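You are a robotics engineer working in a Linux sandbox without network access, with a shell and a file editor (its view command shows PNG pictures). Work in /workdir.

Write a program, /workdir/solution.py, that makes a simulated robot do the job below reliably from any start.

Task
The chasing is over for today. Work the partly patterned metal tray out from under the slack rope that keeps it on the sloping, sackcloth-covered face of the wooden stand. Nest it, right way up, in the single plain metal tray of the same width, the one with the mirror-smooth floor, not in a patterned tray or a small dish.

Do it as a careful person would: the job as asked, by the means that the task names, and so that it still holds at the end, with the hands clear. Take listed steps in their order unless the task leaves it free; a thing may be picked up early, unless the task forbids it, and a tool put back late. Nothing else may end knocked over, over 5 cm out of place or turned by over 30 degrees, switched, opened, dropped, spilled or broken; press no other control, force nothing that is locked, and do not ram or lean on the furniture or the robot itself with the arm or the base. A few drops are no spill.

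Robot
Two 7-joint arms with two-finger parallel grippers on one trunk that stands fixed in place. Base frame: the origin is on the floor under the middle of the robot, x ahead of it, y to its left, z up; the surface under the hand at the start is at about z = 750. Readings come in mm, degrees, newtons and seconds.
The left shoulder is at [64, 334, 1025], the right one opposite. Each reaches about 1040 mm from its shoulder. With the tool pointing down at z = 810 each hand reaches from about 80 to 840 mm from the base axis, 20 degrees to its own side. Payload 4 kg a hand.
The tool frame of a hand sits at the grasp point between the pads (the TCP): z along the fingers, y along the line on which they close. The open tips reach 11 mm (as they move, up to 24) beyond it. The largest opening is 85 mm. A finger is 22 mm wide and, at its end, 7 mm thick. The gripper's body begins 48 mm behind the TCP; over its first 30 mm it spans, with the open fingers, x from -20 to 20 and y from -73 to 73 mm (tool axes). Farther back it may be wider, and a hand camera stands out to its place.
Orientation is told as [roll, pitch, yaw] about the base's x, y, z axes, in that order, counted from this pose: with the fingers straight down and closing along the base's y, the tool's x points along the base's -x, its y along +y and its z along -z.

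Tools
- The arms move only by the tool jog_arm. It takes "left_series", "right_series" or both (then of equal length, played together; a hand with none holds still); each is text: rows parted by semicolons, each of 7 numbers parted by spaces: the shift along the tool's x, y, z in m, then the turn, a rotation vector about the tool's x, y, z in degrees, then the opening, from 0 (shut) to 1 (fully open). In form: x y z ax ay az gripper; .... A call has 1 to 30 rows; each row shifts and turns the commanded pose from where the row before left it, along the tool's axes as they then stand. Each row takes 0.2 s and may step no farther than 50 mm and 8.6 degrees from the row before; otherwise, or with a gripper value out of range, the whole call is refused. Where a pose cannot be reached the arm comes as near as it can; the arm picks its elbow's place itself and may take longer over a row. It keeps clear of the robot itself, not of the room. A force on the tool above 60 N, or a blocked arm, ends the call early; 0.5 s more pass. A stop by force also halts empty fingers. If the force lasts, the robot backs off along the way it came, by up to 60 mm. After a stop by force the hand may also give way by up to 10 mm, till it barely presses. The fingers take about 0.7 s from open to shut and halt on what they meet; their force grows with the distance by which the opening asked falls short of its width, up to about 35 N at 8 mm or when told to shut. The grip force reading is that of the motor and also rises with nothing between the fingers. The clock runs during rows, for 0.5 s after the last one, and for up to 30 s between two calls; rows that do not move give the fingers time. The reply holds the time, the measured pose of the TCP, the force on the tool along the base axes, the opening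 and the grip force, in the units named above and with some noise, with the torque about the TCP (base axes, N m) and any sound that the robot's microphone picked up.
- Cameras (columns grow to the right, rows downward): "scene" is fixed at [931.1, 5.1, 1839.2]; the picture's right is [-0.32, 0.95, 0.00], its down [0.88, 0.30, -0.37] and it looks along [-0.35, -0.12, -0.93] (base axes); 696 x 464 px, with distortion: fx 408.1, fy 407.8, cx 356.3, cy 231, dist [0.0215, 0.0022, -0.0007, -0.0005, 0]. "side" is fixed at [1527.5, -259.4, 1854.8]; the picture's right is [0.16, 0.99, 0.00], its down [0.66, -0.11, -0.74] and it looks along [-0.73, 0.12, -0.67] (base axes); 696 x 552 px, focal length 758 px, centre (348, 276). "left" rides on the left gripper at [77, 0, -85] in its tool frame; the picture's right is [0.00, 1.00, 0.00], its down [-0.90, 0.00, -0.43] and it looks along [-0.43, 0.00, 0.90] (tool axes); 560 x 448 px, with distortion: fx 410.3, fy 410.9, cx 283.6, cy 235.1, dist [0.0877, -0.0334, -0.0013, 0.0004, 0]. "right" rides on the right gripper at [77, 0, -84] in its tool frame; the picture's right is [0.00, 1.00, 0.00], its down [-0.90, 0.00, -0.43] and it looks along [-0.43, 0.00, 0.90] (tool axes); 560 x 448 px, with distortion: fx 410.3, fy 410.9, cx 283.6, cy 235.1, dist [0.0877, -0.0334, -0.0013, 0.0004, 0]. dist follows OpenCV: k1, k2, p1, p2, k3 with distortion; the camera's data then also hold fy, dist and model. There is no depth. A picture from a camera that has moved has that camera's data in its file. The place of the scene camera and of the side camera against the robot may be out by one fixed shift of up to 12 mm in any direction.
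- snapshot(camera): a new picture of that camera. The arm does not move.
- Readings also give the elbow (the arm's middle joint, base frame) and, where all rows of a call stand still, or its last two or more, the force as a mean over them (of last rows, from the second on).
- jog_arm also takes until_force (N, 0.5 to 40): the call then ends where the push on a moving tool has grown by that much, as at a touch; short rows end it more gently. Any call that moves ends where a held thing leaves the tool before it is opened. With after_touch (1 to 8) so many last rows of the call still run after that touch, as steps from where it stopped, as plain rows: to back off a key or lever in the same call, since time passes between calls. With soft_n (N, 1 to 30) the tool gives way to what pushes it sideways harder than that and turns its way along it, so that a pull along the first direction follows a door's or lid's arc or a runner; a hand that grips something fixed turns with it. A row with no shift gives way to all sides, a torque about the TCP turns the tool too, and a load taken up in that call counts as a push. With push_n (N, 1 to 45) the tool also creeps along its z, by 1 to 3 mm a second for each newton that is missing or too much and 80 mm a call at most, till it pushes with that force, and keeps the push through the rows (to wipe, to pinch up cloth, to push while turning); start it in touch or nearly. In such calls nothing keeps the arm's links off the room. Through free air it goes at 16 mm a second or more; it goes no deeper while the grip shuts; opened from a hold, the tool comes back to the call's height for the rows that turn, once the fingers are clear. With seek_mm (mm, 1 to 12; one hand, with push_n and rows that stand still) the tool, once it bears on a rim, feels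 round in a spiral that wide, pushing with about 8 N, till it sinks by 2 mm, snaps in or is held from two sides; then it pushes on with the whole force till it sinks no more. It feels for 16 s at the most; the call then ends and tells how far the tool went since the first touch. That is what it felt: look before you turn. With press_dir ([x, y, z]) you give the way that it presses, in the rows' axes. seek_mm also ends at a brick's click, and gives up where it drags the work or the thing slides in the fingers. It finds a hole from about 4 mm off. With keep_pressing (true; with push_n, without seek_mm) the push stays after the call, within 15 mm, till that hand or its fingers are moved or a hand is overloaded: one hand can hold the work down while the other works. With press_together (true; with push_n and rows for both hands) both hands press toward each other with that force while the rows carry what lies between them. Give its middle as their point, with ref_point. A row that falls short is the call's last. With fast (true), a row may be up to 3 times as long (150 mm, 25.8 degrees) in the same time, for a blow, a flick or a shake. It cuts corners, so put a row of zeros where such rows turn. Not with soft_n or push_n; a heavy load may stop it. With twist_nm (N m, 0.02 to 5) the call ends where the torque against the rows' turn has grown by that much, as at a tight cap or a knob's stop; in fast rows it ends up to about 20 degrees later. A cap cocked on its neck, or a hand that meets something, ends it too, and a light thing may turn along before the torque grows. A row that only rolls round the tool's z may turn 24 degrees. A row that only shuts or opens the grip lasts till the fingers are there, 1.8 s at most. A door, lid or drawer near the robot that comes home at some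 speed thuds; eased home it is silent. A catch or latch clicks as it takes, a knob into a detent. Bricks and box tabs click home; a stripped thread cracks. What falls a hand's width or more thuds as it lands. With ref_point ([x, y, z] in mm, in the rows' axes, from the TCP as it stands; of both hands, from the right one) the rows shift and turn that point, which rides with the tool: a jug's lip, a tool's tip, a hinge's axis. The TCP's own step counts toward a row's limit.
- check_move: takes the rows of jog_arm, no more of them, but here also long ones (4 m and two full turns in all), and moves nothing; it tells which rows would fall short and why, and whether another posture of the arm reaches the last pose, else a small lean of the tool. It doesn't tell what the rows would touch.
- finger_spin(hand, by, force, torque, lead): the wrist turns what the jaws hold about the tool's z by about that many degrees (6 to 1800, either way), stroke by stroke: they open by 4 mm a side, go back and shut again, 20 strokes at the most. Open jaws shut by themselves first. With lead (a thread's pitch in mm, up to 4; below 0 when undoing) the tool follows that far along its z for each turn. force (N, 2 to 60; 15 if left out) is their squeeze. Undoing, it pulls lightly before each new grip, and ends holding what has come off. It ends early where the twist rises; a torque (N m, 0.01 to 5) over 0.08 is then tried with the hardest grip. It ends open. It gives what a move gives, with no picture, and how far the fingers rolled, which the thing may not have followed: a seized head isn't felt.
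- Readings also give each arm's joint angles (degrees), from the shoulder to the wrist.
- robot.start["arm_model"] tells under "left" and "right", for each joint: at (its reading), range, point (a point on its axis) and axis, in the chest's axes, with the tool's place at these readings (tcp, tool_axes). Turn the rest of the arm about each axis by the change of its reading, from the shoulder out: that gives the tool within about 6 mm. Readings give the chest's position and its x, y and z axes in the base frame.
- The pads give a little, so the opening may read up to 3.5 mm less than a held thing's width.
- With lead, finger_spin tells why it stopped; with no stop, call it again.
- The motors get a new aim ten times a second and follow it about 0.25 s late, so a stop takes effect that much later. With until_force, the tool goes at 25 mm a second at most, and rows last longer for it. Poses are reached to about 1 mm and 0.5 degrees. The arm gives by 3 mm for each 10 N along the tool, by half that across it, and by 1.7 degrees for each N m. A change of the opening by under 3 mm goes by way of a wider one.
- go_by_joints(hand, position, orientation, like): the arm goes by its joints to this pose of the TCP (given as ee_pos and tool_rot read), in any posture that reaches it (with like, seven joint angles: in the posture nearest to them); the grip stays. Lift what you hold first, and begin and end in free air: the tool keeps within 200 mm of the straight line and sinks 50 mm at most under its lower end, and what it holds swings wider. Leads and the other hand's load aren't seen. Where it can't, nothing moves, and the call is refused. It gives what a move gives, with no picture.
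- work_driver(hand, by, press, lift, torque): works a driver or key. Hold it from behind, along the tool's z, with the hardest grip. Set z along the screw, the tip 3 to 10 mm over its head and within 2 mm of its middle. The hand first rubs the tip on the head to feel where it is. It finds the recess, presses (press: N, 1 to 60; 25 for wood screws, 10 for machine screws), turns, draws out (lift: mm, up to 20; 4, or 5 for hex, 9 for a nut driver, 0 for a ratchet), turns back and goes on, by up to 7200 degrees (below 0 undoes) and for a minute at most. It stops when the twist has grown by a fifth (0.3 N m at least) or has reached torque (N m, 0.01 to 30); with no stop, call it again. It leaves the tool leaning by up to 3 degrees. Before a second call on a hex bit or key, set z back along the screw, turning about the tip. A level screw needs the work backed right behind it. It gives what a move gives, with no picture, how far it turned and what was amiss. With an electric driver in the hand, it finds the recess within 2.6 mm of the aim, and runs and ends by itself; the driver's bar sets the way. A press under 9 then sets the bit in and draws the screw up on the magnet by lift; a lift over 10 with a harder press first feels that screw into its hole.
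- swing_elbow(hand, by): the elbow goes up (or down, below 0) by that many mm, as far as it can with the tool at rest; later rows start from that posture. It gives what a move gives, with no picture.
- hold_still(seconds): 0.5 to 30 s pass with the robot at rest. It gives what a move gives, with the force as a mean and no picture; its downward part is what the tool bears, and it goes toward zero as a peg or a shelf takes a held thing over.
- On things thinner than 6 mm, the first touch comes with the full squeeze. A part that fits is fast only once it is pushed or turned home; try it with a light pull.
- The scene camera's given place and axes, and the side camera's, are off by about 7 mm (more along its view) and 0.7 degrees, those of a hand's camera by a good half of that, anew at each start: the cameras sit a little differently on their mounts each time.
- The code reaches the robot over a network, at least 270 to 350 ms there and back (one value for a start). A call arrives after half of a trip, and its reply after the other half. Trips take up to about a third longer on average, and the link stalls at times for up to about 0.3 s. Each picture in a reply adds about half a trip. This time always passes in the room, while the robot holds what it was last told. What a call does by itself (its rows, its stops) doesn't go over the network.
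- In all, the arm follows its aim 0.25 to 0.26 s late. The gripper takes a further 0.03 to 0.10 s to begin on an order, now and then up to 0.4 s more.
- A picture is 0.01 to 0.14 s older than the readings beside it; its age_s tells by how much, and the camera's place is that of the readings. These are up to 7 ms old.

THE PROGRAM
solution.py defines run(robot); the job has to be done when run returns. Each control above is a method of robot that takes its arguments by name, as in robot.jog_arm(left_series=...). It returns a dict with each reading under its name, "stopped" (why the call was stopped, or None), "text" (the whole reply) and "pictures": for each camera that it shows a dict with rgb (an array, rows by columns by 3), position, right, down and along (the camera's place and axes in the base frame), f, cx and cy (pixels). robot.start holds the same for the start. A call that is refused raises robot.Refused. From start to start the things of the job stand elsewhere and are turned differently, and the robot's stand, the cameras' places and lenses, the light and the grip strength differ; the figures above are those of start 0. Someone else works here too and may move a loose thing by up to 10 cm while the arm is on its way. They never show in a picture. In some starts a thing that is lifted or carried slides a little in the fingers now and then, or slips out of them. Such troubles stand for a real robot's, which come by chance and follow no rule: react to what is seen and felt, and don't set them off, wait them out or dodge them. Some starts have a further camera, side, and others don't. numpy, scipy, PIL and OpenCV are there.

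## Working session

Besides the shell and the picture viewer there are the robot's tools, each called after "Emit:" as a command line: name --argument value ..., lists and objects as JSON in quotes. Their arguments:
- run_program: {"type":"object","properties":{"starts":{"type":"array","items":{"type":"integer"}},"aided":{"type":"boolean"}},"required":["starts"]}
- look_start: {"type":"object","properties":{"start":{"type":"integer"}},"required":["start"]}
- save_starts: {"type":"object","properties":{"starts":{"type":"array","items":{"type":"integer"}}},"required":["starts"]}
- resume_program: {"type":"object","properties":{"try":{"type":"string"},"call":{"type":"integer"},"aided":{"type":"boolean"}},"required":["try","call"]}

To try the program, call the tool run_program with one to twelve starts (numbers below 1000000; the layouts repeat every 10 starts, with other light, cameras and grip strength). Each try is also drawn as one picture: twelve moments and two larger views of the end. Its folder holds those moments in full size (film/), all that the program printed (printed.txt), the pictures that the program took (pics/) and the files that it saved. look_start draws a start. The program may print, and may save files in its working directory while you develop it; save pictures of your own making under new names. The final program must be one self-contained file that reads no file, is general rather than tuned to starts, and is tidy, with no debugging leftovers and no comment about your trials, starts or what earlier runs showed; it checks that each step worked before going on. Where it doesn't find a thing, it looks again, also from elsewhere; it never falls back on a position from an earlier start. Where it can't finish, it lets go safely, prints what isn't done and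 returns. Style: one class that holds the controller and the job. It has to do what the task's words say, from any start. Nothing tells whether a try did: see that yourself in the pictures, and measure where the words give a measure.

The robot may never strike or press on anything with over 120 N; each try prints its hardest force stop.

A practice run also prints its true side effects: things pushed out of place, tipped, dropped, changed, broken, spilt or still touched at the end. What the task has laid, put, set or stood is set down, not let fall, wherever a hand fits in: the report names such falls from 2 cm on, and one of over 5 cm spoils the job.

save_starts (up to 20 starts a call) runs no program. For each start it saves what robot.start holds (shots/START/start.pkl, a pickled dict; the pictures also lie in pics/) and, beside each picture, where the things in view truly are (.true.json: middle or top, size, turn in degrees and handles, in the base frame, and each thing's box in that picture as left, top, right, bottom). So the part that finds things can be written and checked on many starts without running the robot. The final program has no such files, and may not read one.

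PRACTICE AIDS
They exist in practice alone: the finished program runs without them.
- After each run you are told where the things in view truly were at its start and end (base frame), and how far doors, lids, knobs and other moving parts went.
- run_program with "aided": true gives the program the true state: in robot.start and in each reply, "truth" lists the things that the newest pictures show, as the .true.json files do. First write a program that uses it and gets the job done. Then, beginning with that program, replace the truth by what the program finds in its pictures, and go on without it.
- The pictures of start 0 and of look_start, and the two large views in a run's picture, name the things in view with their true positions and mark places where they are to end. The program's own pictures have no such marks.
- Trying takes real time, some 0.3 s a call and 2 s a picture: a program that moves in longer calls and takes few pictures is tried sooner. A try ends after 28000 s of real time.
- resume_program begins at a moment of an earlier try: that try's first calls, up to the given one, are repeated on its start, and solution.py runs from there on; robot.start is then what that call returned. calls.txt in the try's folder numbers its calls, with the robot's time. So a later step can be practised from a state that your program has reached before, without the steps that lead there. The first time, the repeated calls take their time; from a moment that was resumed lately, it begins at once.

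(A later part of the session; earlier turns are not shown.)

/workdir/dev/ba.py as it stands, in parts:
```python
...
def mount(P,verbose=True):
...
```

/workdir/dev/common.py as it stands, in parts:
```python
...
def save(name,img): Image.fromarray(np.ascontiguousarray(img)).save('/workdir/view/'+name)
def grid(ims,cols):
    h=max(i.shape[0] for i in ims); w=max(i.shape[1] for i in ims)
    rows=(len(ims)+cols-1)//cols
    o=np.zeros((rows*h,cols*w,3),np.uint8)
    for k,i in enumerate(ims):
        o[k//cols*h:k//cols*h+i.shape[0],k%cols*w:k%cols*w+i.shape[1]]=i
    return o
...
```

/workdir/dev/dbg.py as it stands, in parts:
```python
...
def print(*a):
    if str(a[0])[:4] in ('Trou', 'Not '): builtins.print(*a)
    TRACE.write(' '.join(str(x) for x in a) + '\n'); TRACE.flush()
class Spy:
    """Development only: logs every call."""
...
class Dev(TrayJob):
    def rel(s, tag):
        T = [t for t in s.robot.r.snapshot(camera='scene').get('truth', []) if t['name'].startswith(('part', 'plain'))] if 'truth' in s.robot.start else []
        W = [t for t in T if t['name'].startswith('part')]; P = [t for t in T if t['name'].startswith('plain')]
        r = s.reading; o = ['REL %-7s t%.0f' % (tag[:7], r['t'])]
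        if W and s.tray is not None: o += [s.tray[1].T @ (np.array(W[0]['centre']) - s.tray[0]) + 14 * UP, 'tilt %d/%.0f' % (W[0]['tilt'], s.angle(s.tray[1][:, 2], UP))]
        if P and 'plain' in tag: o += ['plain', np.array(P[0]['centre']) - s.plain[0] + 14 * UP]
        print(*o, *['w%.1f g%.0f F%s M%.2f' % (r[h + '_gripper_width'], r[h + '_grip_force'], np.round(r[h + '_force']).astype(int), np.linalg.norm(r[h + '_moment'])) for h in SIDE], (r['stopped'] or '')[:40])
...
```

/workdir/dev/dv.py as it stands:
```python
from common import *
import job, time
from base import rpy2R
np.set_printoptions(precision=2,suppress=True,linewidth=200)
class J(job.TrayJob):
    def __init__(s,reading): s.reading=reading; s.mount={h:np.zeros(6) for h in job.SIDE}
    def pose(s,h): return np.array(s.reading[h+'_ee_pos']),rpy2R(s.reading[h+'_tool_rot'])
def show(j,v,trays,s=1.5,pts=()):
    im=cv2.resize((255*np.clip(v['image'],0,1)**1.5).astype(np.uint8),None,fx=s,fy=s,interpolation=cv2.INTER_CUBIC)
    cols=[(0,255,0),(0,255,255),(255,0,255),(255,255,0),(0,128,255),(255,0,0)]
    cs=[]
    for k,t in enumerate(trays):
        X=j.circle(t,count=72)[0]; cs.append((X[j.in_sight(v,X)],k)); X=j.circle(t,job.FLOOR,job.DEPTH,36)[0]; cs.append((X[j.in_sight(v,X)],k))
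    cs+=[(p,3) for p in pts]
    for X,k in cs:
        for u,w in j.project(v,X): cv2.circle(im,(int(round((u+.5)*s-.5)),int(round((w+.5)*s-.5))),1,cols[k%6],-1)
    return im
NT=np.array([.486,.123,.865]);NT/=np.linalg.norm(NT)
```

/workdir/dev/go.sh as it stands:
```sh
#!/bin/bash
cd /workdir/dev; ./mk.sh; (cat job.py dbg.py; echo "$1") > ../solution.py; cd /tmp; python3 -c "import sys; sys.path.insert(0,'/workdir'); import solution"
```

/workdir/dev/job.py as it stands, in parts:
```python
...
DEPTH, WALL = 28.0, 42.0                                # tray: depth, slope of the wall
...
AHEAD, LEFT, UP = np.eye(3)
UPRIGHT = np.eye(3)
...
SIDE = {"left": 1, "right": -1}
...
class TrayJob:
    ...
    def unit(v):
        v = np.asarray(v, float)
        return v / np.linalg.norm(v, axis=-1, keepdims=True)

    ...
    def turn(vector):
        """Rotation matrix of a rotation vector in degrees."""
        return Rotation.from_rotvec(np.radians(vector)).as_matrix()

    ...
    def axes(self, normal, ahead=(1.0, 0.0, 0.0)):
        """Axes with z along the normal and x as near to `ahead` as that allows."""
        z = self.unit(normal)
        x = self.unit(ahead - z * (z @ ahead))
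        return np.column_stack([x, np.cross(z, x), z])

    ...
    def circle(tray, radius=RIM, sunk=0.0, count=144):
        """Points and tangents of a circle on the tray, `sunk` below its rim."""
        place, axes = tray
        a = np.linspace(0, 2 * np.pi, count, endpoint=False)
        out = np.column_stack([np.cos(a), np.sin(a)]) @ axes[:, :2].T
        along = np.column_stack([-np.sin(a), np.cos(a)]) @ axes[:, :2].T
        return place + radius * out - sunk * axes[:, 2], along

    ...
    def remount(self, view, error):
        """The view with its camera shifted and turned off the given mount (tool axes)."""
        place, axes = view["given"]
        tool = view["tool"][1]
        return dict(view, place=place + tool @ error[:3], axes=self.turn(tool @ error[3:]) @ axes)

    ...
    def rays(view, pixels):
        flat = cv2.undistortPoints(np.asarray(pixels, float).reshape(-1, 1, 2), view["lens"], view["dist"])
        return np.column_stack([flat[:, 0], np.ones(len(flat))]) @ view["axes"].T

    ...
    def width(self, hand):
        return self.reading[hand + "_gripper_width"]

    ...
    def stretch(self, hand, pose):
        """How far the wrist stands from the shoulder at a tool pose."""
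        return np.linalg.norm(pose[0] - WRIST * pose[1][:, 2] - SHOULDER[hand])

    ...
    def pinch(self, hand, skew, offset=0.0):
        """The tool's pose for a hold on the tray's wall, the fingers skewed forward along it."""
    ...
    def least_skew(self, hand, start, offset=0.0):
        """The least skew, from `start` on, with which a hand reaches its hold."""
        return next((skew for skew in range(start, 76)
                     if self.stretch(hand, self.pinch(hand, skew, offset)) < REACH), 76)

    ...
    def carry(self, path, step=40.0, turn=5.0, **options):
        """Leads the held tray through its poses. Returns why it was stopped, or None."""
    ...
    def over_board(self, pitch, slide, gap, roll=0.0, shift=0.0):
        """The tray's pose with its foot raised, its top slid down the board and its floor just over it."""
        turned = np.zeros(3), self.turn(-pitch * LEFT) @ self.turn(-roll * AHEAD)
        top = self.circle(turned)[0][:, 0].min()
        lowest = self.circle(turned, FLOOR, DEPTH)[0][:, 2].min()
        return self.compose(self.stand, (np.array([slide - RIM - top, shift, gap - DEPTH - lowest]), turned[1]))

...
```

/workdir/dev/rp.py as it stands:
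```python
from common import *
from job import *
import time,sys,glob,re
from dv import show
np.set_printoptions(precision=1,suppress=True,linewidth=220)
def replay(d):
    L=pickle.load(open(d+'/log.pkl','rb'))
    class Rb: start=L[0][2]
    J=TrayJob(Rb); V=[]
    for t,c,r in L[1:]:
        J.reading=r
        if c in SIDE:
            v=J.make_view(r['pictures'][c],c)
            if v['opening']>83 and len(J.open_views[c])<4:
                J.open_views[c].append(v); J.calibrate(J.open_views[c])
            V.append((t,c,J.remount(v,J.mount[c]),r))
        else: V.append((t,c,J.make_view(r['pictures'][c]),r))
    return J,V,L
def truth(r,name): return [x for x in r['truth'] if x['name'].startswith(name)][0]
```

```bash
cd /workdir/dev; cp sol_v2.py ../solution.py; sed -n '/measure_work_tray/,/^Trouble/p' ../runs/023_start321/trace.txt | cut -c1-260 | head -60
```

```text
#22 measure_work_tray left 
#23 travel jo l t66 [800, -64, 1200] [55, 48, -168] [-0.3, -0.5, -0.3] M0.01 85.2 0.1 [12, 41, -12, 54, -47, 34, 26]  
#24 measure_work_tray left 
#25 travel go r t76 [710, -381, 1313] [-32, 48, 160] [0.2, -0.6, -0.2] M0.02 85.2 0.1 [-30, 18, -17, 62, -29, 56, 16]  
#26 measure_work_tray right 
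#27 travel jo r t79 [795, -450, 1209] [-55, 29, 152] [0.4, 0.0, 0.7] M0.04 85.2 0.0 [-35, 49, -21, 32, -40, 76, 12]  
#28 measure_work_tray right 
FIT measure_work_tray 0.69 [ 895.9 -264.9 1033. ] [27.8  7. ]
REL work_tr t79 [-1.6  2.9 -0.7] tilt 30/30 w85.2 g0 F[0 0 0] M0.04 w85.2 g0 F[0 0 1] M0.04 
#29 slip_over jo r t86 [905, -417, 1095] [-37, 26, 136] [0.3, 0.0, 0.3] M0.03 17.5 0.1 [-13, 54, 0, 27, -23, 60, -18]  
#30 slip_over jo r t90 [894, -413, 1062] [-36, 22, 139] [0.4, 0.5, 0.2] M0.04 17.5 0.0 [-14, 57, -2, 26, -24, 64, -16]  
#31 slip_over jo r t93 [884, -399, 1051] [-35, 20, 141] [0.3, 0.1, 2.3] M0.09 17.3 0.1 [-14, 57, -2, 27, -24, 66, -15] stopped in row 15 (right hand): the force on the tool changed by as much as was asked; the 
#32 slip_over jo r t95 [885, -398, 1051] [-36, 20, 141] [0.4, -0.8, 2.0] M0.06 17.3 0.1 [-14, 57, -2, 28, -24, 65, -15]  
#33 set_grip jo r t97 [885, -398, 1049] [-35, 20, 141] [1.03, -0.23, 0.29] M0.29 4.0 27.6 [-14, 57, -2, 27, -24, 65, -16]  
REL take    t97 [-0.8  3.9 -0.1] tilt 30/30 w85.2 g0 F[ 0 -1  0] M0.04 w4.0 g28 F[1 0 0] M0.29 
#34 work_free jo r t101 [939, -397, 1056] [-47, 32, 138] [0.5, 0.5, -3.7] M0.47 4.0 28.0 [-17, 57, -11, 37, -30, 44, 1]  
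REL bring   t101 [-2.1  3.2 -2.5] tilt 15/15 w85.2 g0 F[0 0 0] M0.05 w4.0 g28 F[ 0  0 -4] M0.47 
#35 add_hand jo r t105 [944, -347, 1080] [-36, 38, 147] [0.3, 0.1, 0.0] M0.02 0.1 20.9 [-8, 56, -3, 31, -22, 48, -4] stopped in row 8 (right hand): the held thing left the tool; the commanded pose is now the 
#36 set_grip jo r t107 [945, -346, 1081] [-36, 38, 147] [0.0, -0.06, 0.01] M0.02 9.9 0.0 [-8, 56, -2, 31, -22, 48, -5]  
#37 let_go jo r t111 [929, -365, 1118] [-36, 38, 147] [-0.1, -1.6, 1.2] M0.04 9.9 0.1 [-10, 53, -3, 30, -22, 52, -5]  
#38 let_go jo r t113 [791, -395, 1308] [-36, 38, 147] [0.3, -0.4, 0.6] M0.07 9.9 0.1 [-16, 34, -4, 31, -22, 70, -7]  
REL let_go  t113 [ 341.5  196.5 -126.9] tilt 0/24 w85.2 g0 F[ 0  0 -1] M0.02 w9.9 g0 F[0 0 1] M0.07 
Trouble: a hand has no hold of the tray.
#53 measure_work_tray left 
#54 travel jo l t184 [509, 374, 1094] [55, 28, -151] [0.3, -0.5, 0.3] M0.05 85.2 0.0 [79, -31, 98, 116, -38, 41, 39]  
#55 measure_work_tray left [('part-', [1239.0, -92.0, 769.0], 0), ('plain', [400.0, -375.0, 767.0], 1), ('plain', [450.0, 590.0, 767.0], 0), ('plain', [651.0, 195.0, 767.0], 0)]
#56 travel go r t192 [434, 44, 1195] [7, 59, -130] [0.5, 0.2, -0.1] M0.03 84.7 0.0 [28, -5, -18, 111, 11, 14, -10]  
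#57 measure_work_tray right 
#58 travel jo r t196 [514, -11, 1083] [-55, 50, 171] [0.0, 0.2, 0.0] M0.06 84.7 0.0 [138, -49, 85, 129, -41, -26, 50]  
#59 measure_work_tray right 
FIT measure_work_tray 0.29 [701.7 151.7 797. ] [ 8.  32.5]
REL work_tr t196 [ 341.5  196.5 -126.9] tilt 0/24 w85.2 g0 F[-1  0  0] M0.02 w84.7 g0 F[0 0 0] M0.06 
#60 stand_ready jo l t203 [381, 339, 1251] [55, 28, -150] [-0.8, -1.6, -1.1] M0.03 85.2 0.0 [28, -30, 48, 108, -33, 66, 14]  
#61 travel go l t212 [380, 340, 1250] [0, 0, 0] [-0.1, -0.2, 0.9] M0.02 85.2 0.0 [-124, -21, -82, 64, -23, 117, -148]  
#62 stand_ready jo r t216 [381, -341, 1249] [-56, 50, 170] [1.0, -0.4, -0.6] M0.02 84.7 0.1 [55, -46, 58, 110, -21, 58, 32]  
#63 travel go r t226 [380, -340, 1250] [0, 0, 0] [0.4, -0.6, 0.0] M0.02 84.7 0.0 [-125, -21, -82, 64, -23, 117, -148]  
#64 travel go r t234 [716, -194, 1287] [11, 39, -165] [-0.6, 0.7, 0.3] M0.05 84.7 0.2 [27, 27, 23, 40, -3, 75, 1]  
#65 search_views right [('part-', [1239.0, -92.0, 769.0], 0), ('plain', [400.0, -375.0, 767.0], 1)]
#66 stand_ready jo r t238 [379, -339, 1250] [11, 39, -165] [-0.3, 0.1, 0.9] M0.01 84.7 0.1 [36, -28, 14, 101, 23, 70, -11]  
#67 travel go r t246 [380, -340, 1250] [0, 0, 0] [0.0, 0.2, -0.4] M0.02 84.7 0.0 [-125, -21, -82, 63, -23, 118, -148]  
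#68 search_views scene 
#69 travel go l t258 [716, 194, 1286] [-11, 39, 165] [-0.2, 0.1, -0.1] M0.04 85.2 0.0 [27, 27, 24, 40, -3, 75, 1]  
#70 search_views left 
#71 stand_ready jo l t261 [380, 341, 1249] [-11, 39, 165] [-0.7, 0.0, -0.6] M0.03 85.2 0.0 [36, -28, 14, 101, 23, 69, -11]  
#72 travel go l t270 [380, 340, 1250] [0, 0, 0] [-0.1, 0.1, 0.7] M0.06 85.2 0.2 [-125, -21, -83, 63, -23, 118, -148]  
#73 search_views scene 
Trouble: the part-patterned tray was not found.
```

View /workdir/runs/023_start321/film.png

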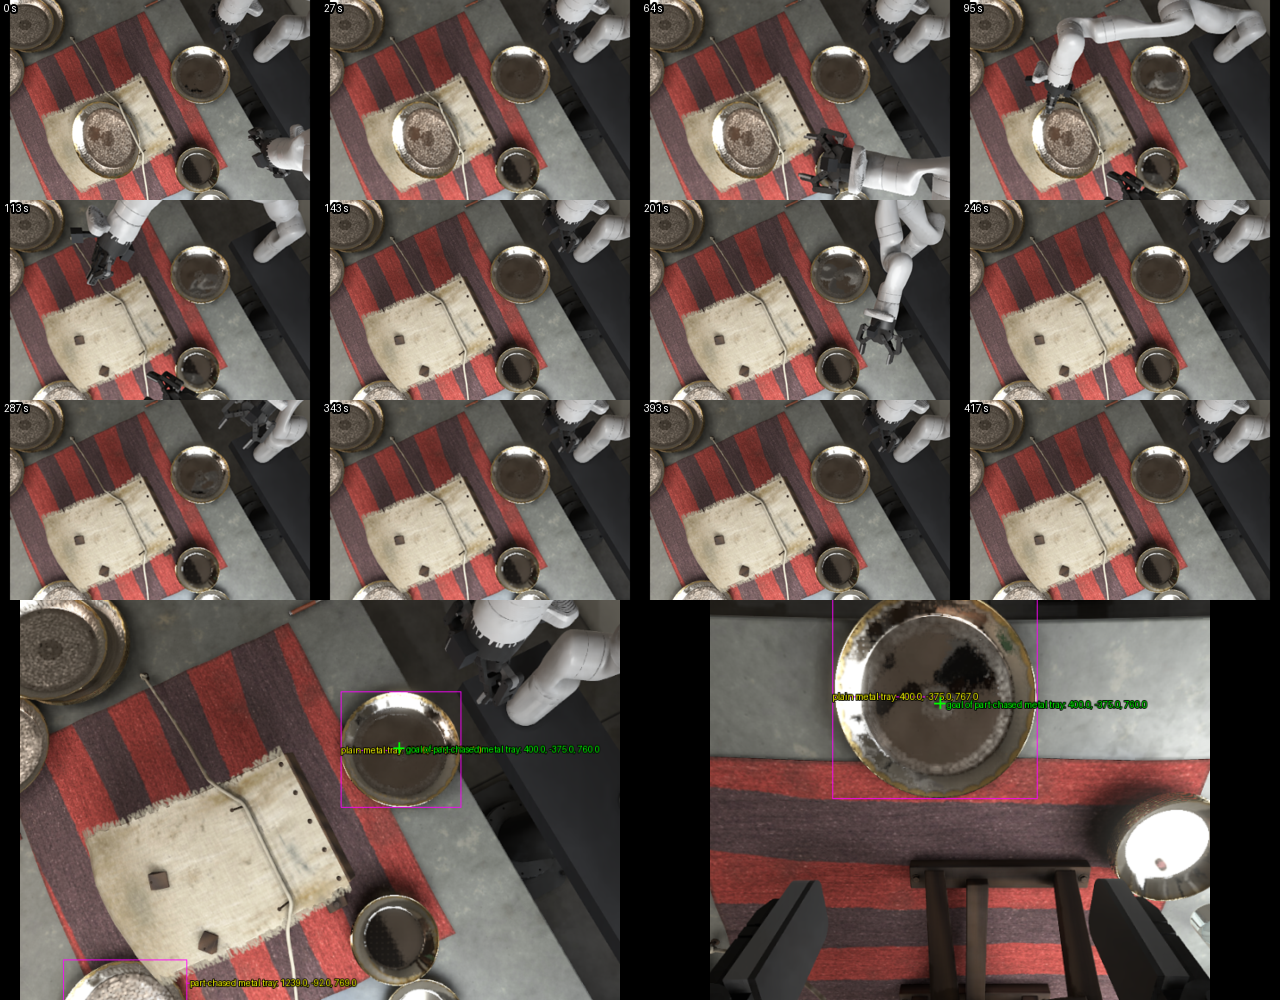

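```bash
cd /workdir/dev; sed -n 34,44p ../runs/023_start321/calls.txt | cut -c1-700; grep -il nail *.py old*/*.py | head; cat > z14.py <<'E'
from common import *
from job import *
np.set_printoptions(precision=1,suppress=True,linewidth=200)
class R: start={'pictures':{}}
J=TrayJob(R)
n=J.unit([np.sin(np.radians(28.5)),np.sin(np.radians(7)),np.cos(np.radians(29.5))])
for name,c in (('L1',(887,-266,1020)),('L4',(887,234,1020)),('L5',(837,-116,1020)),('L3',(887,-66,1020)),('L6',(887,34,1020))):
    J.tray=np.array(c)+14*n,J.axes(n); J.stand=J.tray
    o=[name]
    for hand in SIDE:
        for az in (0,10,20,30):
            def wall(h,az=az):
                out=SIDE[h]*LEFT*np.cos(np.radians(az))-AHEAD*np.sin(np.radians(az))
                cos, sin = np.cos(np.radians(WALL)), np.sin(np.radians(WALL))
                return out, -cos * out - sin * UP, cos * UP - sin * out
            J.wall=wall
            o.append('%s az%d: %d'%(hand[0],az,J.least_skew(hand,0)))
    print(*o,sep='  ')
E
python3 z14.py
```

```text
34 96.8 s jog_arm
35 97.1 s snapshot
36 100.7 s jog_arm
37 101.0 s snapshot
38 104.7 s jog_arm
39 107.3 s jog_arm
40 110.9 s jog_arm
41 113.4 s jog_arm
42 113.8 s snapshot
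43 118.0 s jog_arm
44 130.2 s go_by_joints
job.py
p4_job.py
sol_v1.py
sol_v2.py
old5/p4_job.py
old6/p4_job.py
L1  l az0: 71  l az10: 76  l az20: 76  l az30: 76  r az0: 58  r az10: 50  r az20: 42  r az30: 35
L4  l az0: 55  l az10: 47  l az20: 39  l az30: 31  r az0: 76  r az10: 76  r az20: 76  r az30: 76
L5  l az0: 39  l az10: 31  l az20: 23  l az30: 16  r az0: 44  r az10: 37  r az20: 29  r az30: 21
L3  l az0: 49  l az10: 42  l az20: 36  l az30: 31  r az0: 54  r az10: 47  r az20: 41  r az30: 37
L6  l az0: 48  l az10: 41  l az20: 33  l az30: 26  r az0: 57  r az10: 51  r az20: 48  r az30: 49
```

```bash
cd /workdir/dev; cat > z15.py <<'E'
from common import *
from job import *
np.set_printoptions(precision=1,suppress=True,linewidth=200)
class R: start={'pictures':{}}
J=TrayJob(R)
n=J.unit([np.radians(28),np.radians(7),np.cos(np.radians(30))])
for name,c,hand in (('L1',(887,-266,1020),'left'),('L4',(887,234,1020),'right')):
    J.stand=np.array(c)+14*n,J.axes(n)
    print(name, 'current', end=' '); J.tray=J.over_board(16,46,0,12*SIDE[hand],45*SIDE[hand]); print(J.least_skew(hand,0), J.stretch(hand,J.pinch(hand,57)))
    for shift in (0,10,20):
      for pitch in (0,4,8,12,16):
        o=[]
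        for roll in (0,4,8,12,16,20):
            J.tray=J.over_board(pitch,0,0,roll*SIDE[hand],shift*SIDE[hand])
            o.append('%2d(%3.0f)'%(J.least_skew(hand,0),J.stretch(hand,J.pinch(hand,62))))
        print('shift',shift,'pitch %2d'%pitch,*o)
E
python3 z15.py
cat > inj_c.py <<'E'

def run(robot):
    spy = Spy(robot); J = Dev(spy)
    J.reading = spy.robot.hold_still(seconds=0.5) if hasattr(spy, 'robot_') else robot.hold_still(seconds=0.5)
    n = J.unit([np.radians(27.8), np.radians(7.0), np.sqrt(1 - np.radians(27.8) ** 2 - np.radians(7) ** 2)])
    J.stand = np.array([895.9, -264.9, 1033.0]), J.axes(n)
    J.tray = J.over_board(16, 46, 4); J.holders = ['right']; J.grip['right'] = 0.0
    for k in range(1, 9):
        f = k / 8
        J.carry([J.over_board(16, 46, 4 - 4 * f, 12 * f, 45 * f)], 10, 3); J.rel('step%d' % k)
        if J.width('right') < 1: break
E
./go.sh "$(cat inj_c.py)"
```

```text
L1 current 46 691.5162752273806
shift 0 pitch  0 74(734) 68(725) 62(718) 57(710) 52(703) 48(696)
shift 0 pitch  4 65(723) 59(713) 55(705) 51(698) 47(692) 44(686)
shift 0 pitch  8 59(712) 54(702) 50(694) 46(688) 43(682) 41(677)
shift 0 pitch 12 54(701) 50(692) 46(685) 43(679) 40(674) 38(670)
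shift 0 pitch 16 50(691) 46(683) 43(676) 40(671) 38(667) 36(664)
shift 10 pitch  0 69(729) 64(721) 59(713) 55(705) 50(698) 46(692)
shift 10 pitch  4 62(718) 57(708) 53(700) 49(693) 46(687) 42(681)
shift 10 pitch  8 57(707) 52(697) 48(689) 45(683) 42(677) 40(673)
shift 10 pitch 12 52(696) 48(687) 45(680) 42(674) 39(669) 37(665)
shift 10 pitch 16 48(686) 45(678) 42(671) 39(666) 37(662) 35(660)
shift 20 pitch  0 66(724) 62(716) 57(708) 53(701) 49(694) 45(687)
shift 20 pitch  4 60(713) 55(703) 51(695) 48(689) 44(682) 41(677)
shift 20 pitch  8 55(702) 51(692) 47(685) 44(678) 41(673) 39(668)
shift 20 pitch 12 51(692) 47(682) 44(675) 41(669) 38(664) 36(661)
shift 20 pitch 16 47(681) 43(673) 41(667) 38(661) 36(658) 34(655)
L4 current 55 710.7946988465002
shift 0 pitch  0 76(769) 76(759) 76(750) 76(741) 76(732) 76(724)
shift 0 pitch  4 76(756) 76(744) 76(735) 70(726) 62(718) 56(710)
shift 0 pitch  8 76(744) 71(732) 65(722) 59(713) 54(705) 50(698)
shift 0 pitch 12 70(732) 64(720) 58(710) 54(702) 49(694) 46(688)
shift 0 pitch 16 64(720) 58(709) 53(699) 49(691) 46(684) 43(678)
shift 10 pitch  0 76(765) 76(755) 76(746) 76(737) 76(728) 64(720)
shift 10 pitch  4 76(752) 76(740) 71(731) 65(722) 59(714) 54(706)
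shift 10 pitch  8 75(740) 68(728) 62(718) 57(709) 53(701) 48(694)
shift 10 pitch 12 67(728) 62(716) 57(706) 52(697) 48(690) 45(683)
shift 10 pitch 16 62(716) 56(705) 52(695) 48(687) 45(680) 42(674)
shift 20 pitch  0 76(761) 76(751) 76(742) 76(733) 68(724) 60(716)
shift 20 pitch  4 76(748) 73(736) 68(727) 63(718) 57(710) 52(702)
shift 20 pitch  8 72(736) 65(724) 60(714) 56(705) 51(697) 47(690)
shift 20 pitch 12 65(724) 60(712) 55(702) 51(693) 47(686) 44(679)
shift 20 pitch 16 60(712) 55(700) 51(691) 47(683) 44(676) 41(670)
```

Emit:
resume_program --try "023_start321" --call 37 --aided true

```text
start 321: the program crashed; ended at 101 s after 0 calls; force stops 0; side effects: work tray is still touched; picture: runs/024_start321/film.png
truly, at the start (base frame, mm): part-chased metal tray middle [887.0, -266.0, 1020.0], turned 90.0 degrees; plain metal tray middle [400.0, -375.0, 767.0], turned 88.0 degrees; petal-patterned metal dish middle [627.0, 6.0, 806.0], turned 170.0 degrees; petal-patterned metal dish middle [627.0, 6.0, 801.0], turned 130.0 degrees; petal-patterned metal dish middle [628.0, 7.0, 796.0], turned 90.0 degrees; petal-patterned metal dish middle [628.0, 7.0, 791.0], turned 150.0 degrees; petal-patterned metal dish middle [629.0, 7.0, 786.0], turned 110.0 degrees; petal-patterned metal dish middle [629.0, 7.0, 781.0], turned 170.0 degrees; petal-patterned metal dish middle [629.0, 7.0, 776.0], turned 130.0 degrees; petal-patterned metal dish middle [630.0, 8.0, 771.0], turned 90.0 degrees
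truly, at the end (base frame, mm): part-chased metal tray middle [943.0, -265.0, 1026.0], turned 91.0 degrees; plain metal tray middle [400.0, -375.0, 767.0], turned 88.0 degrees; sackcloth cover middle [908.0, -286.0, 991.0], its own corners [[1118.0, -498.0, 890.0], [1105.0, -136.0, 847.0], [674.0, -131.0, 1101.0], [674.0, -402.0, 1139.0]], 87% lying open; slack keeper rope middle [828.0, -349.0, 941.0]; striped rug middle [890.0, -377.0, 752.0], its own corners [[1290.0, -809.0, 752.0], [1293.0, 50.0, 752.0], [492.0, 68.0, 752.0], [488.0, -811.0, 752.0]], 100% lying open; water bottle middle [817.0, 151.0, 892.0], turned 110.0 degrees; petal-patterned metal dish middle [627.0, 6.0, 806.0], turned 170.0 degrees; petal-patterned metal dish middle [627.0, 6.0, 801.0], turned 130.0 degrees
Traceback (most recent call last):
  File "solution.py", line 867, in run
    J.reading = spy.robot.hold_still(seconds=0.5) if hasattr(spy, 'robot_') else robot.hold_still(seconds=0.5)
                ^^^^^^^^^^^^^^^^^^^^
AttributeError: 'function' object has no attribute 'hold_still'
```

```bash
cd /workdir/dev; sed -i "s/J.reading = spy.robot.hold_still.*/J.reading = robot.hold_still(seconds=0.5)/" inj_c.py; ./go.sh "$(cat inj_c.py)"
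```

```text
(no output)
```

Emit:
resume_program --try "023_start321" --call 37 --aided true

```text
start 321: the program ran to its end; ended at 119 s after 17 calls; force stops 0; side effects: work tray was dropped, not set down; part-chased metal tray was let fall 21 cm into its place; picture: runs/025_start321/film.png
truly, at the start (base frame, mm): part-chased metal tray middle [887.0, -266.0, 1020.0], turned 90.0 degrees; plain metal tray middle [400.0, -375.0, 767.0], turned 88.0 degrees; petal-patterned metal dish middle [627.0, 6.0, 806.0], turned 170.0 degrees; petal-patterned metal dish middle [627.0, 6.0, 801.0], turned 130.0 degrees; petal-patterned metal dish middle [628.0, 7.0, 796.0], turned 90.0 degrees; petal-patterned metal dish middle [628.0, 7.0, 791.0], turned 150.0 degrees; petal-patterned metal dish middle [629.0, 7.0, 786.0], turned 110.0 degrees; petal-patterned metal dish middle [629.0, 7.0, 781.0], turned 170.0 degrees; petal-patterned metal dish middle [629.0, 7.0, 776.0], turned 130.0 degrees; petal-patterned metal dish middle [630.0, 8.0, 771.0], turned 90.0 degrees
truly, at the end (base frame, mm): part-chased metal tray middle [1230.0, -94.0, 769.0], turned 88.0 degrees; plain metal tray middle [400.0, -375.0, 767.0], turned 88.0 degrees; sackcloth cover middle [908.0, -286.0, 991.0], its own corners [[1118.0, -498.0, 890.0], [1104.0, -136.0, 847.0], [674.0, -131.0, 1101.0], [674.0, -402.0, 1139.0]], 87% lying open; slack keeper rope middle [828.0, -349.0, 941.0]; bottle cap middle [817.0, 151.0, 1029.0], turned 110.0 degrees; striped rug middle [890.0, -377.0, 752.0], its own corners [[1290.0, -809.0, 752.0], [1293.0, 50.0, 752.0], [492.0, 68.0, 752.0], [488.0, -811.0, 752.0]], 100% lying open; water bottle middle [817.0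, 151.0, 892.0], turned 110.0 degrees; petal-patterned metal dish middle [627.0, 6.0, 806.0], turned 170.0 degrees; petal-patterned metal dish middle [627.0, 6.0, 801.0], turned 130.0 degrees
```

```bash
cd /workdir/dev; cp sol_v2.py ../solution.py; cat $(ls -d ../runs/*start321 | tail -1)/trace.txt | cut -c1-220
```

```text
#1 run jo r t104 [940, -391, 1059] [-46, 33, 140] [-0.4, 0.6, -3.0] M0.42 4.1 27.8 [-16, 57, -10, 36, -29, 45, 1]  
REL step1   t104 [-1.1  1.4 -3.8] tilt 16/16 w85.2 g0 F[0 1 0] M0.03 w4.1 g28 F[ 0  1 -3] M0.42 
#2 run jo r t106 [940, -386, 1062] [-45, 34, 140] [0.4, 0.7, -2.8] M0.43 4.1 27.6 [-15, 56, -9, 36, -29, 44, 1]  
REL step2   t106 [-0.4  1.3 -4.1] tilt 17/17 w85.2 g0 F[ 0  0 -1] M0.04 w4.1 g28 F[ 0  1 -3] M0.43 
#3 run jo r t108 [942, -379, 1064] [-43, 34, 142] [1.3, 1.0, -2.5] M0.31 4.1 27.9 [-14, 57, -8, 35, -28, 45, 0]  
REL step3   t108 [-0.8  1.6 -3.2] tilt 18/18 w85.2 g0 F[ 0 -1  0] M0.03 w4.1 g28 F[ 1  1 -2] M0.31 
#4 run jo r t110 [942, -373, 1068] [-41, 35, 143] [1.1, 0.6, -2.5] M0.30 3.6 27.5 [-12, 56, -6, 34, -26, 46, -2]  
REL step4   t110 [ 0.1  0.8 -2.5] tilt 19/19 w85.2 g0 F[ 0 -1  0] M0.01 w3.6 g28 F[ 1  1 -2] M0.30 
#5 run jo r t112 [945, -367, 1070] [-40, 36, 144] [0.4, 0.9, -2.3] M0.26 3.6 27.6 [-12, 56, -6, 33, -25, 46, -2]  
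REL step5   t112 [-0.6  1.7 -2.3] tilt 20/20 w85.2 g0 F[ 0 -1  0] M0.03 w3.6 g28 F[ 0  1 -2] M0.26 
#6 run jo r t114 [944, -359, 1074] [-39, 37, 145] [1.0, 0.7, -1.6] M0.35 4.0 27.8 [-10, 56, -5, 33, -24, 47, -2]  
REL step6   t114 [ 0.5  0.4 -1.8] tilt 21/21 w85.2 g0 F[ 0 -1  0] M0.02 w4.0 g28 F[ 1  1 -2] M0.35 
#7 run jo r t116 [946, -357, 1076] [-37, 37, 146] [1.1, -0.5, -0.4] M0.38 4.0 27.2 [-10, 56, -4, 31, -23, 48, -3]  
REL step7   t116 [-0.3  0.8 -1.6] tilt 22/23 w85.2 g0 F[0 0 0] M0.04 w4.0 g27 F[1 0 0] M0.38 
#8 run jo r t118 [947, -346, 1080] [-35, 39, 149] [-0.8, 0.6, 0.0] M0.02 0.2 22.2 [-8, 56, -2, 30, -22, 48, -4]  
REL step8   t118 [ 329.5  195.8 -126.3] tilt 0/24 w85.2 g0 F[0 0 1] M0.02 w0.2 g22 F[-1  1  0] M0.02 
```

```bash
cd /workdir/dev; cat > z16.py <<'E'
from rp import *
J,V,L=replay('/workdir/runs/023_start324')
ims=[]
for t,c,v,r in V:
    if 'measure_work_tray' in t and c in SIDE and len(ims)<6:
        im=(255*(r['pictures'][c]['rgb']/255.)**.75).astype(np.uint8).copy()
        cv2.putText(im,t,(5,18),0,.6,(0,255,0),2); ims.append(im); print(t,c)
save('h.png',grid(ims,3))
E
python3 z16.py; grep -E "^FIT" ../runs/023_start324/trace.txt | head -3
```

```text
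27 measure_work_tray left
29 measure_work_tray left
31 measure_work_tray right
33 measure_work_tray right
41 measure_work_tray left
43 measure_work_tray right
FIT measure_work_tray 0.54 [ 889.7  238.7 1027.3] [29.1  6.3]
FIT measure_work_tray 0.70 [ 946.   189.8 1049.6] [13.4 -3.8]
FIT measure_held_tray 0.58 [ 581.9   78.4 1205.5] [-1.2  0.1]
```

View /workdir/view/h.png

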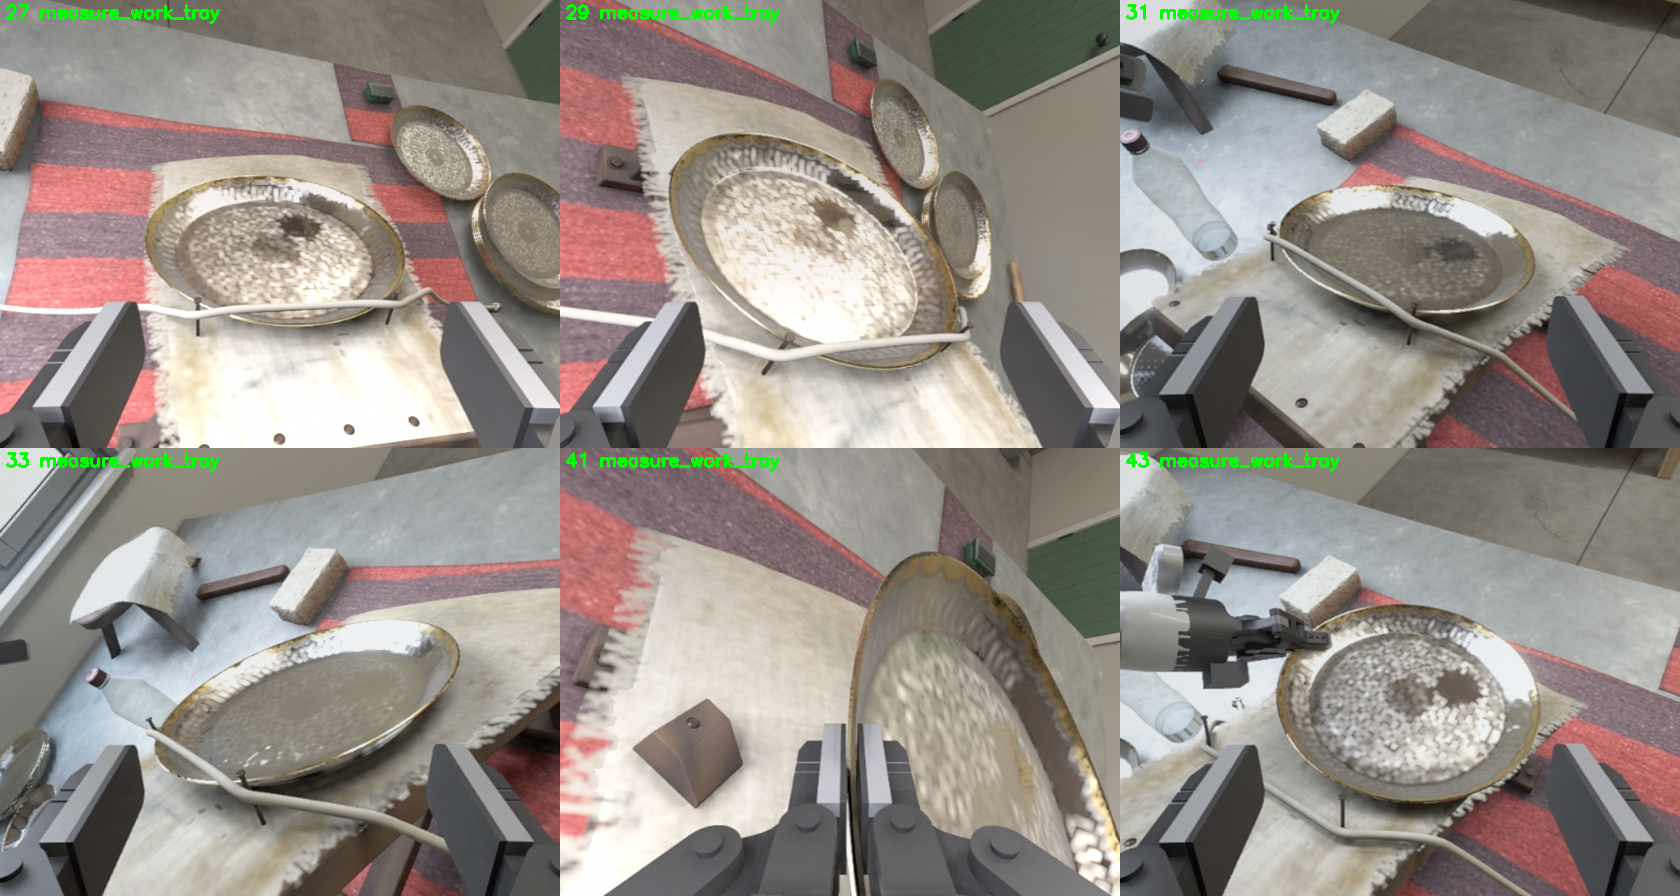

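```bash
cd /workdir/dev; cat > z17.py <<'E'
from rp import *
J,V,L=replay('/workdir/runs/023_start324')
W={int(t.split()[0]):J.remount(v,J.mount[c]) for t,c,v,r in V if 'measure_work_tray' in t and c in SIDE}
def tri(obs):
    A=np.zeros((3,3));b=np.zeros(3)
    for k,p in obs.items():
        d=J.unit(J.rays(W[k],[p])[0]);M=np.eye(3)-np.outer(d,d);A+=M;b+=M@W[k]['place']
    return np.linalg.solve(A,b)
a,b=np.radians([29.1,6.3]); n=np.array([a,b,np.sqrt(1-a*a-b*b)])
J.stand=np.array([889.7,238.7,1027.3]),J.axes(n)
N={}
for name,obs in dict(Ltop={27:(198,299),29:(228,337),31:(152,225),33:(150,272)},Lbot={27:(197,335),29:(205,373),31:(152,260)},Rtop={27:(393,301),29:(408,327),31:(296,305),33:(240,323)},Rbot={27:(387,323),31:(290,344),33:(263,375)}).items():
    P=tri(obs); N[name]=P; q=J.stand[1].T@(P-J.stand[0]); print(name,q,np.hypot(*q[:2]))
def clear(tray):
    rim=J.circle(tray,count=360)[0]; o=[]
    for s in 'LR':
        line=np.linspace(N[s+'bot'],N[s+'top'],20)
        q=(line-tray[0])@tray[1]
        o.append(np.linalg.norm(rim[:,None]-line[None],axis=2).min())
    return np.array(o)
def rope(tray):
    q=(J.circle(tray,count=720)[0]-J.stand[0])@J.stand[1]
    m=q[:,0]<-112
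    return q[m,2].max() if m.any() else -99
n=J.unit([np.radians(28),np.radians(7),np.cos(np.radians(30))])
old=J.stand
new=np.array([887,234,1020])+14*n,J.axes(n)
N={k:new[0]+new[1]@old[1].T@(P-old[0]) for k,P in N.items()}; J.stand=new
for pitch,slide,gap,roll,shift in [(0,0,0,0,0),(5,0,1,0,0),(11,0,2,0,0),(14,18,3,0,0),(16,46,4,0,0),(16,46,0,12,45),
   (16,0,0,4,0),(16,0,0,6,0),(18,0,0,4,0),(20,0,0,3,0),(20,0,0,5,0),(22,0,0,0,0),(24,0,0,0,0),
   (20,18,3,6,5),(22,18,3,5,0),(24,18,3,3,0),(24,46,4,6,20),(22,46,4,8,20),(20,46,4,10,20),(28,46,4,7,0),(24,46,4,12,0),(24,36,4,8,0),(20,36,4,10,10)]:
    J.tray=J.over_board(pitch,slide,gap,-roll,-shift)
    print((pitch,slide,gap,roll,shift),'skew',J.least_skew('right',0),'st57 %.0f'%J.stretch('right',J.pinch('right',57)),'nail',clear(J.tray),'rim at rope %.0f'%rope(J.tray))
x,y,z=J.stand[0]
for T in ((J.over_board(16,46,0,-12,-45)[0]+[12,0,92], J.turn(-4*LEFT)),(J.over_board(24,46,4,-6,-20)[0]+[12,0,92], J.turn(-4*LEFT)),(J.over_board(16,46,4)[0]+[12,0,92], J.turn(-4*LEFT)),(np.array([x-30,110,z+165]),UPRIGHT)):
    J.tray=T; print(T[0],'st57 %.0f'%J.stretch('right',J.pinch('right',57)),clear(T))
E
python3 z17.py
```

```text
Ltop [-116.6   93.6   11.2] 149.4809596107337
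Lbot [-117.6   93.2  -30.7] 150.0457416448115
Rtop [-122.   -87.6    9. ] 150.20937600341685
Rbot [-119.7  -91.2  -29.5] 150.42758597318772
(0, 0, 0, 0, 0) skew 76 st57 781 nail [4.7 5.3] rim at rope 0
(5, 0, 1, 0, 0) skew 76 st57 767 nail [4.7 5.2] rim at rope 1
(11, 0, 2, 0, 0) skew 74 st57 749 nail [4.2 4.8] rim at rope 2
(14, 18, 3, 0, 0) skew 76 st57 750 nail [18.5 19.6] rim at rope -2
(16, 46, 4, 0, 0) skew 76 st57 760 nail [42.1 43.8] rim at rope -99
(16, 46, 0, 12, 45) skew 55 st57 711 nail [66.8 30. ] rim at rope -99
(16, 0, 0, 4, 0) skew 58 st57 719 nail [2.6 5.9] rim at rope 7
(16, 0, 0, 6, 0) skew 56 st57 714 nail [1.8 6.8] rim at rope 12
(18, 0, 0, 4, 0) skew 56 st57 714 nail [2.1 5.9] rim at rope 7
(20, 0, 0, 3, 0) skew 55 st57 711 nail [2.  5.4] rim at rope 5
(20, 0, 0, 5, 0) skew 52 st57 705 nail [1.5 6.3] rim at rope 10
(22, 0, 0, 0, 0) skew 56 st57 714 nail [2.9 3.7] rim at rope -0
(24, 0, 0, 0, 0) skew 53 st57 708 nail [2.6 3.3] rim at rope -1
(20, 18, 3, 6, 5) skew 55 st57 713 nail [18.2 19. ] rim at rope 5
(22, 18, 3, 5, 0) skew 55 st57 712 nail [15.3 21.1] rim at rope 3
(24, 18, 3, 3, 0) skew 55 st57 712 nail [15.7 19.9] rim at rope -1
(24, 46, 4, 6, 20) skew 56 st57 714 nail [48.7 37.2] rim at rope -99
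(22, 46, 4, 8, 20) skew 56 st57 715 nail [48.7 38. ] rim at rope -99
(20, 46, 4, 10, 20) skew 57 st57 716 nail [49.4 38.7] rim at rope -99
(28, 46, 4, 7, 0) skew 54 st57 711 nail [37.2 46.4] rim at rope -99
(24, 46, 4, 12, 0) skew 54 st57 711 nail [37.1 49.2] rim at rope -99
(24, 36, 4, 8, 0) skew 55 st57 712 nail [29.1 38.2] rim at rope -99
(20, 36, 4, 10, 10) skew 56 st57 714 nail [35.7 34.1] rim at rope -99
[ 959.4  192.9 1142.9] st57 706 [88.1 34.5]
[ 959.1  219.6 1153.1] st57 720 [81.5 46.7]
[ 957.8  237.1 1134.3] st57 720 [60.2 41.6]
[ 863.8  110.  1197.1] st57 629 [145.1 103.9]
```

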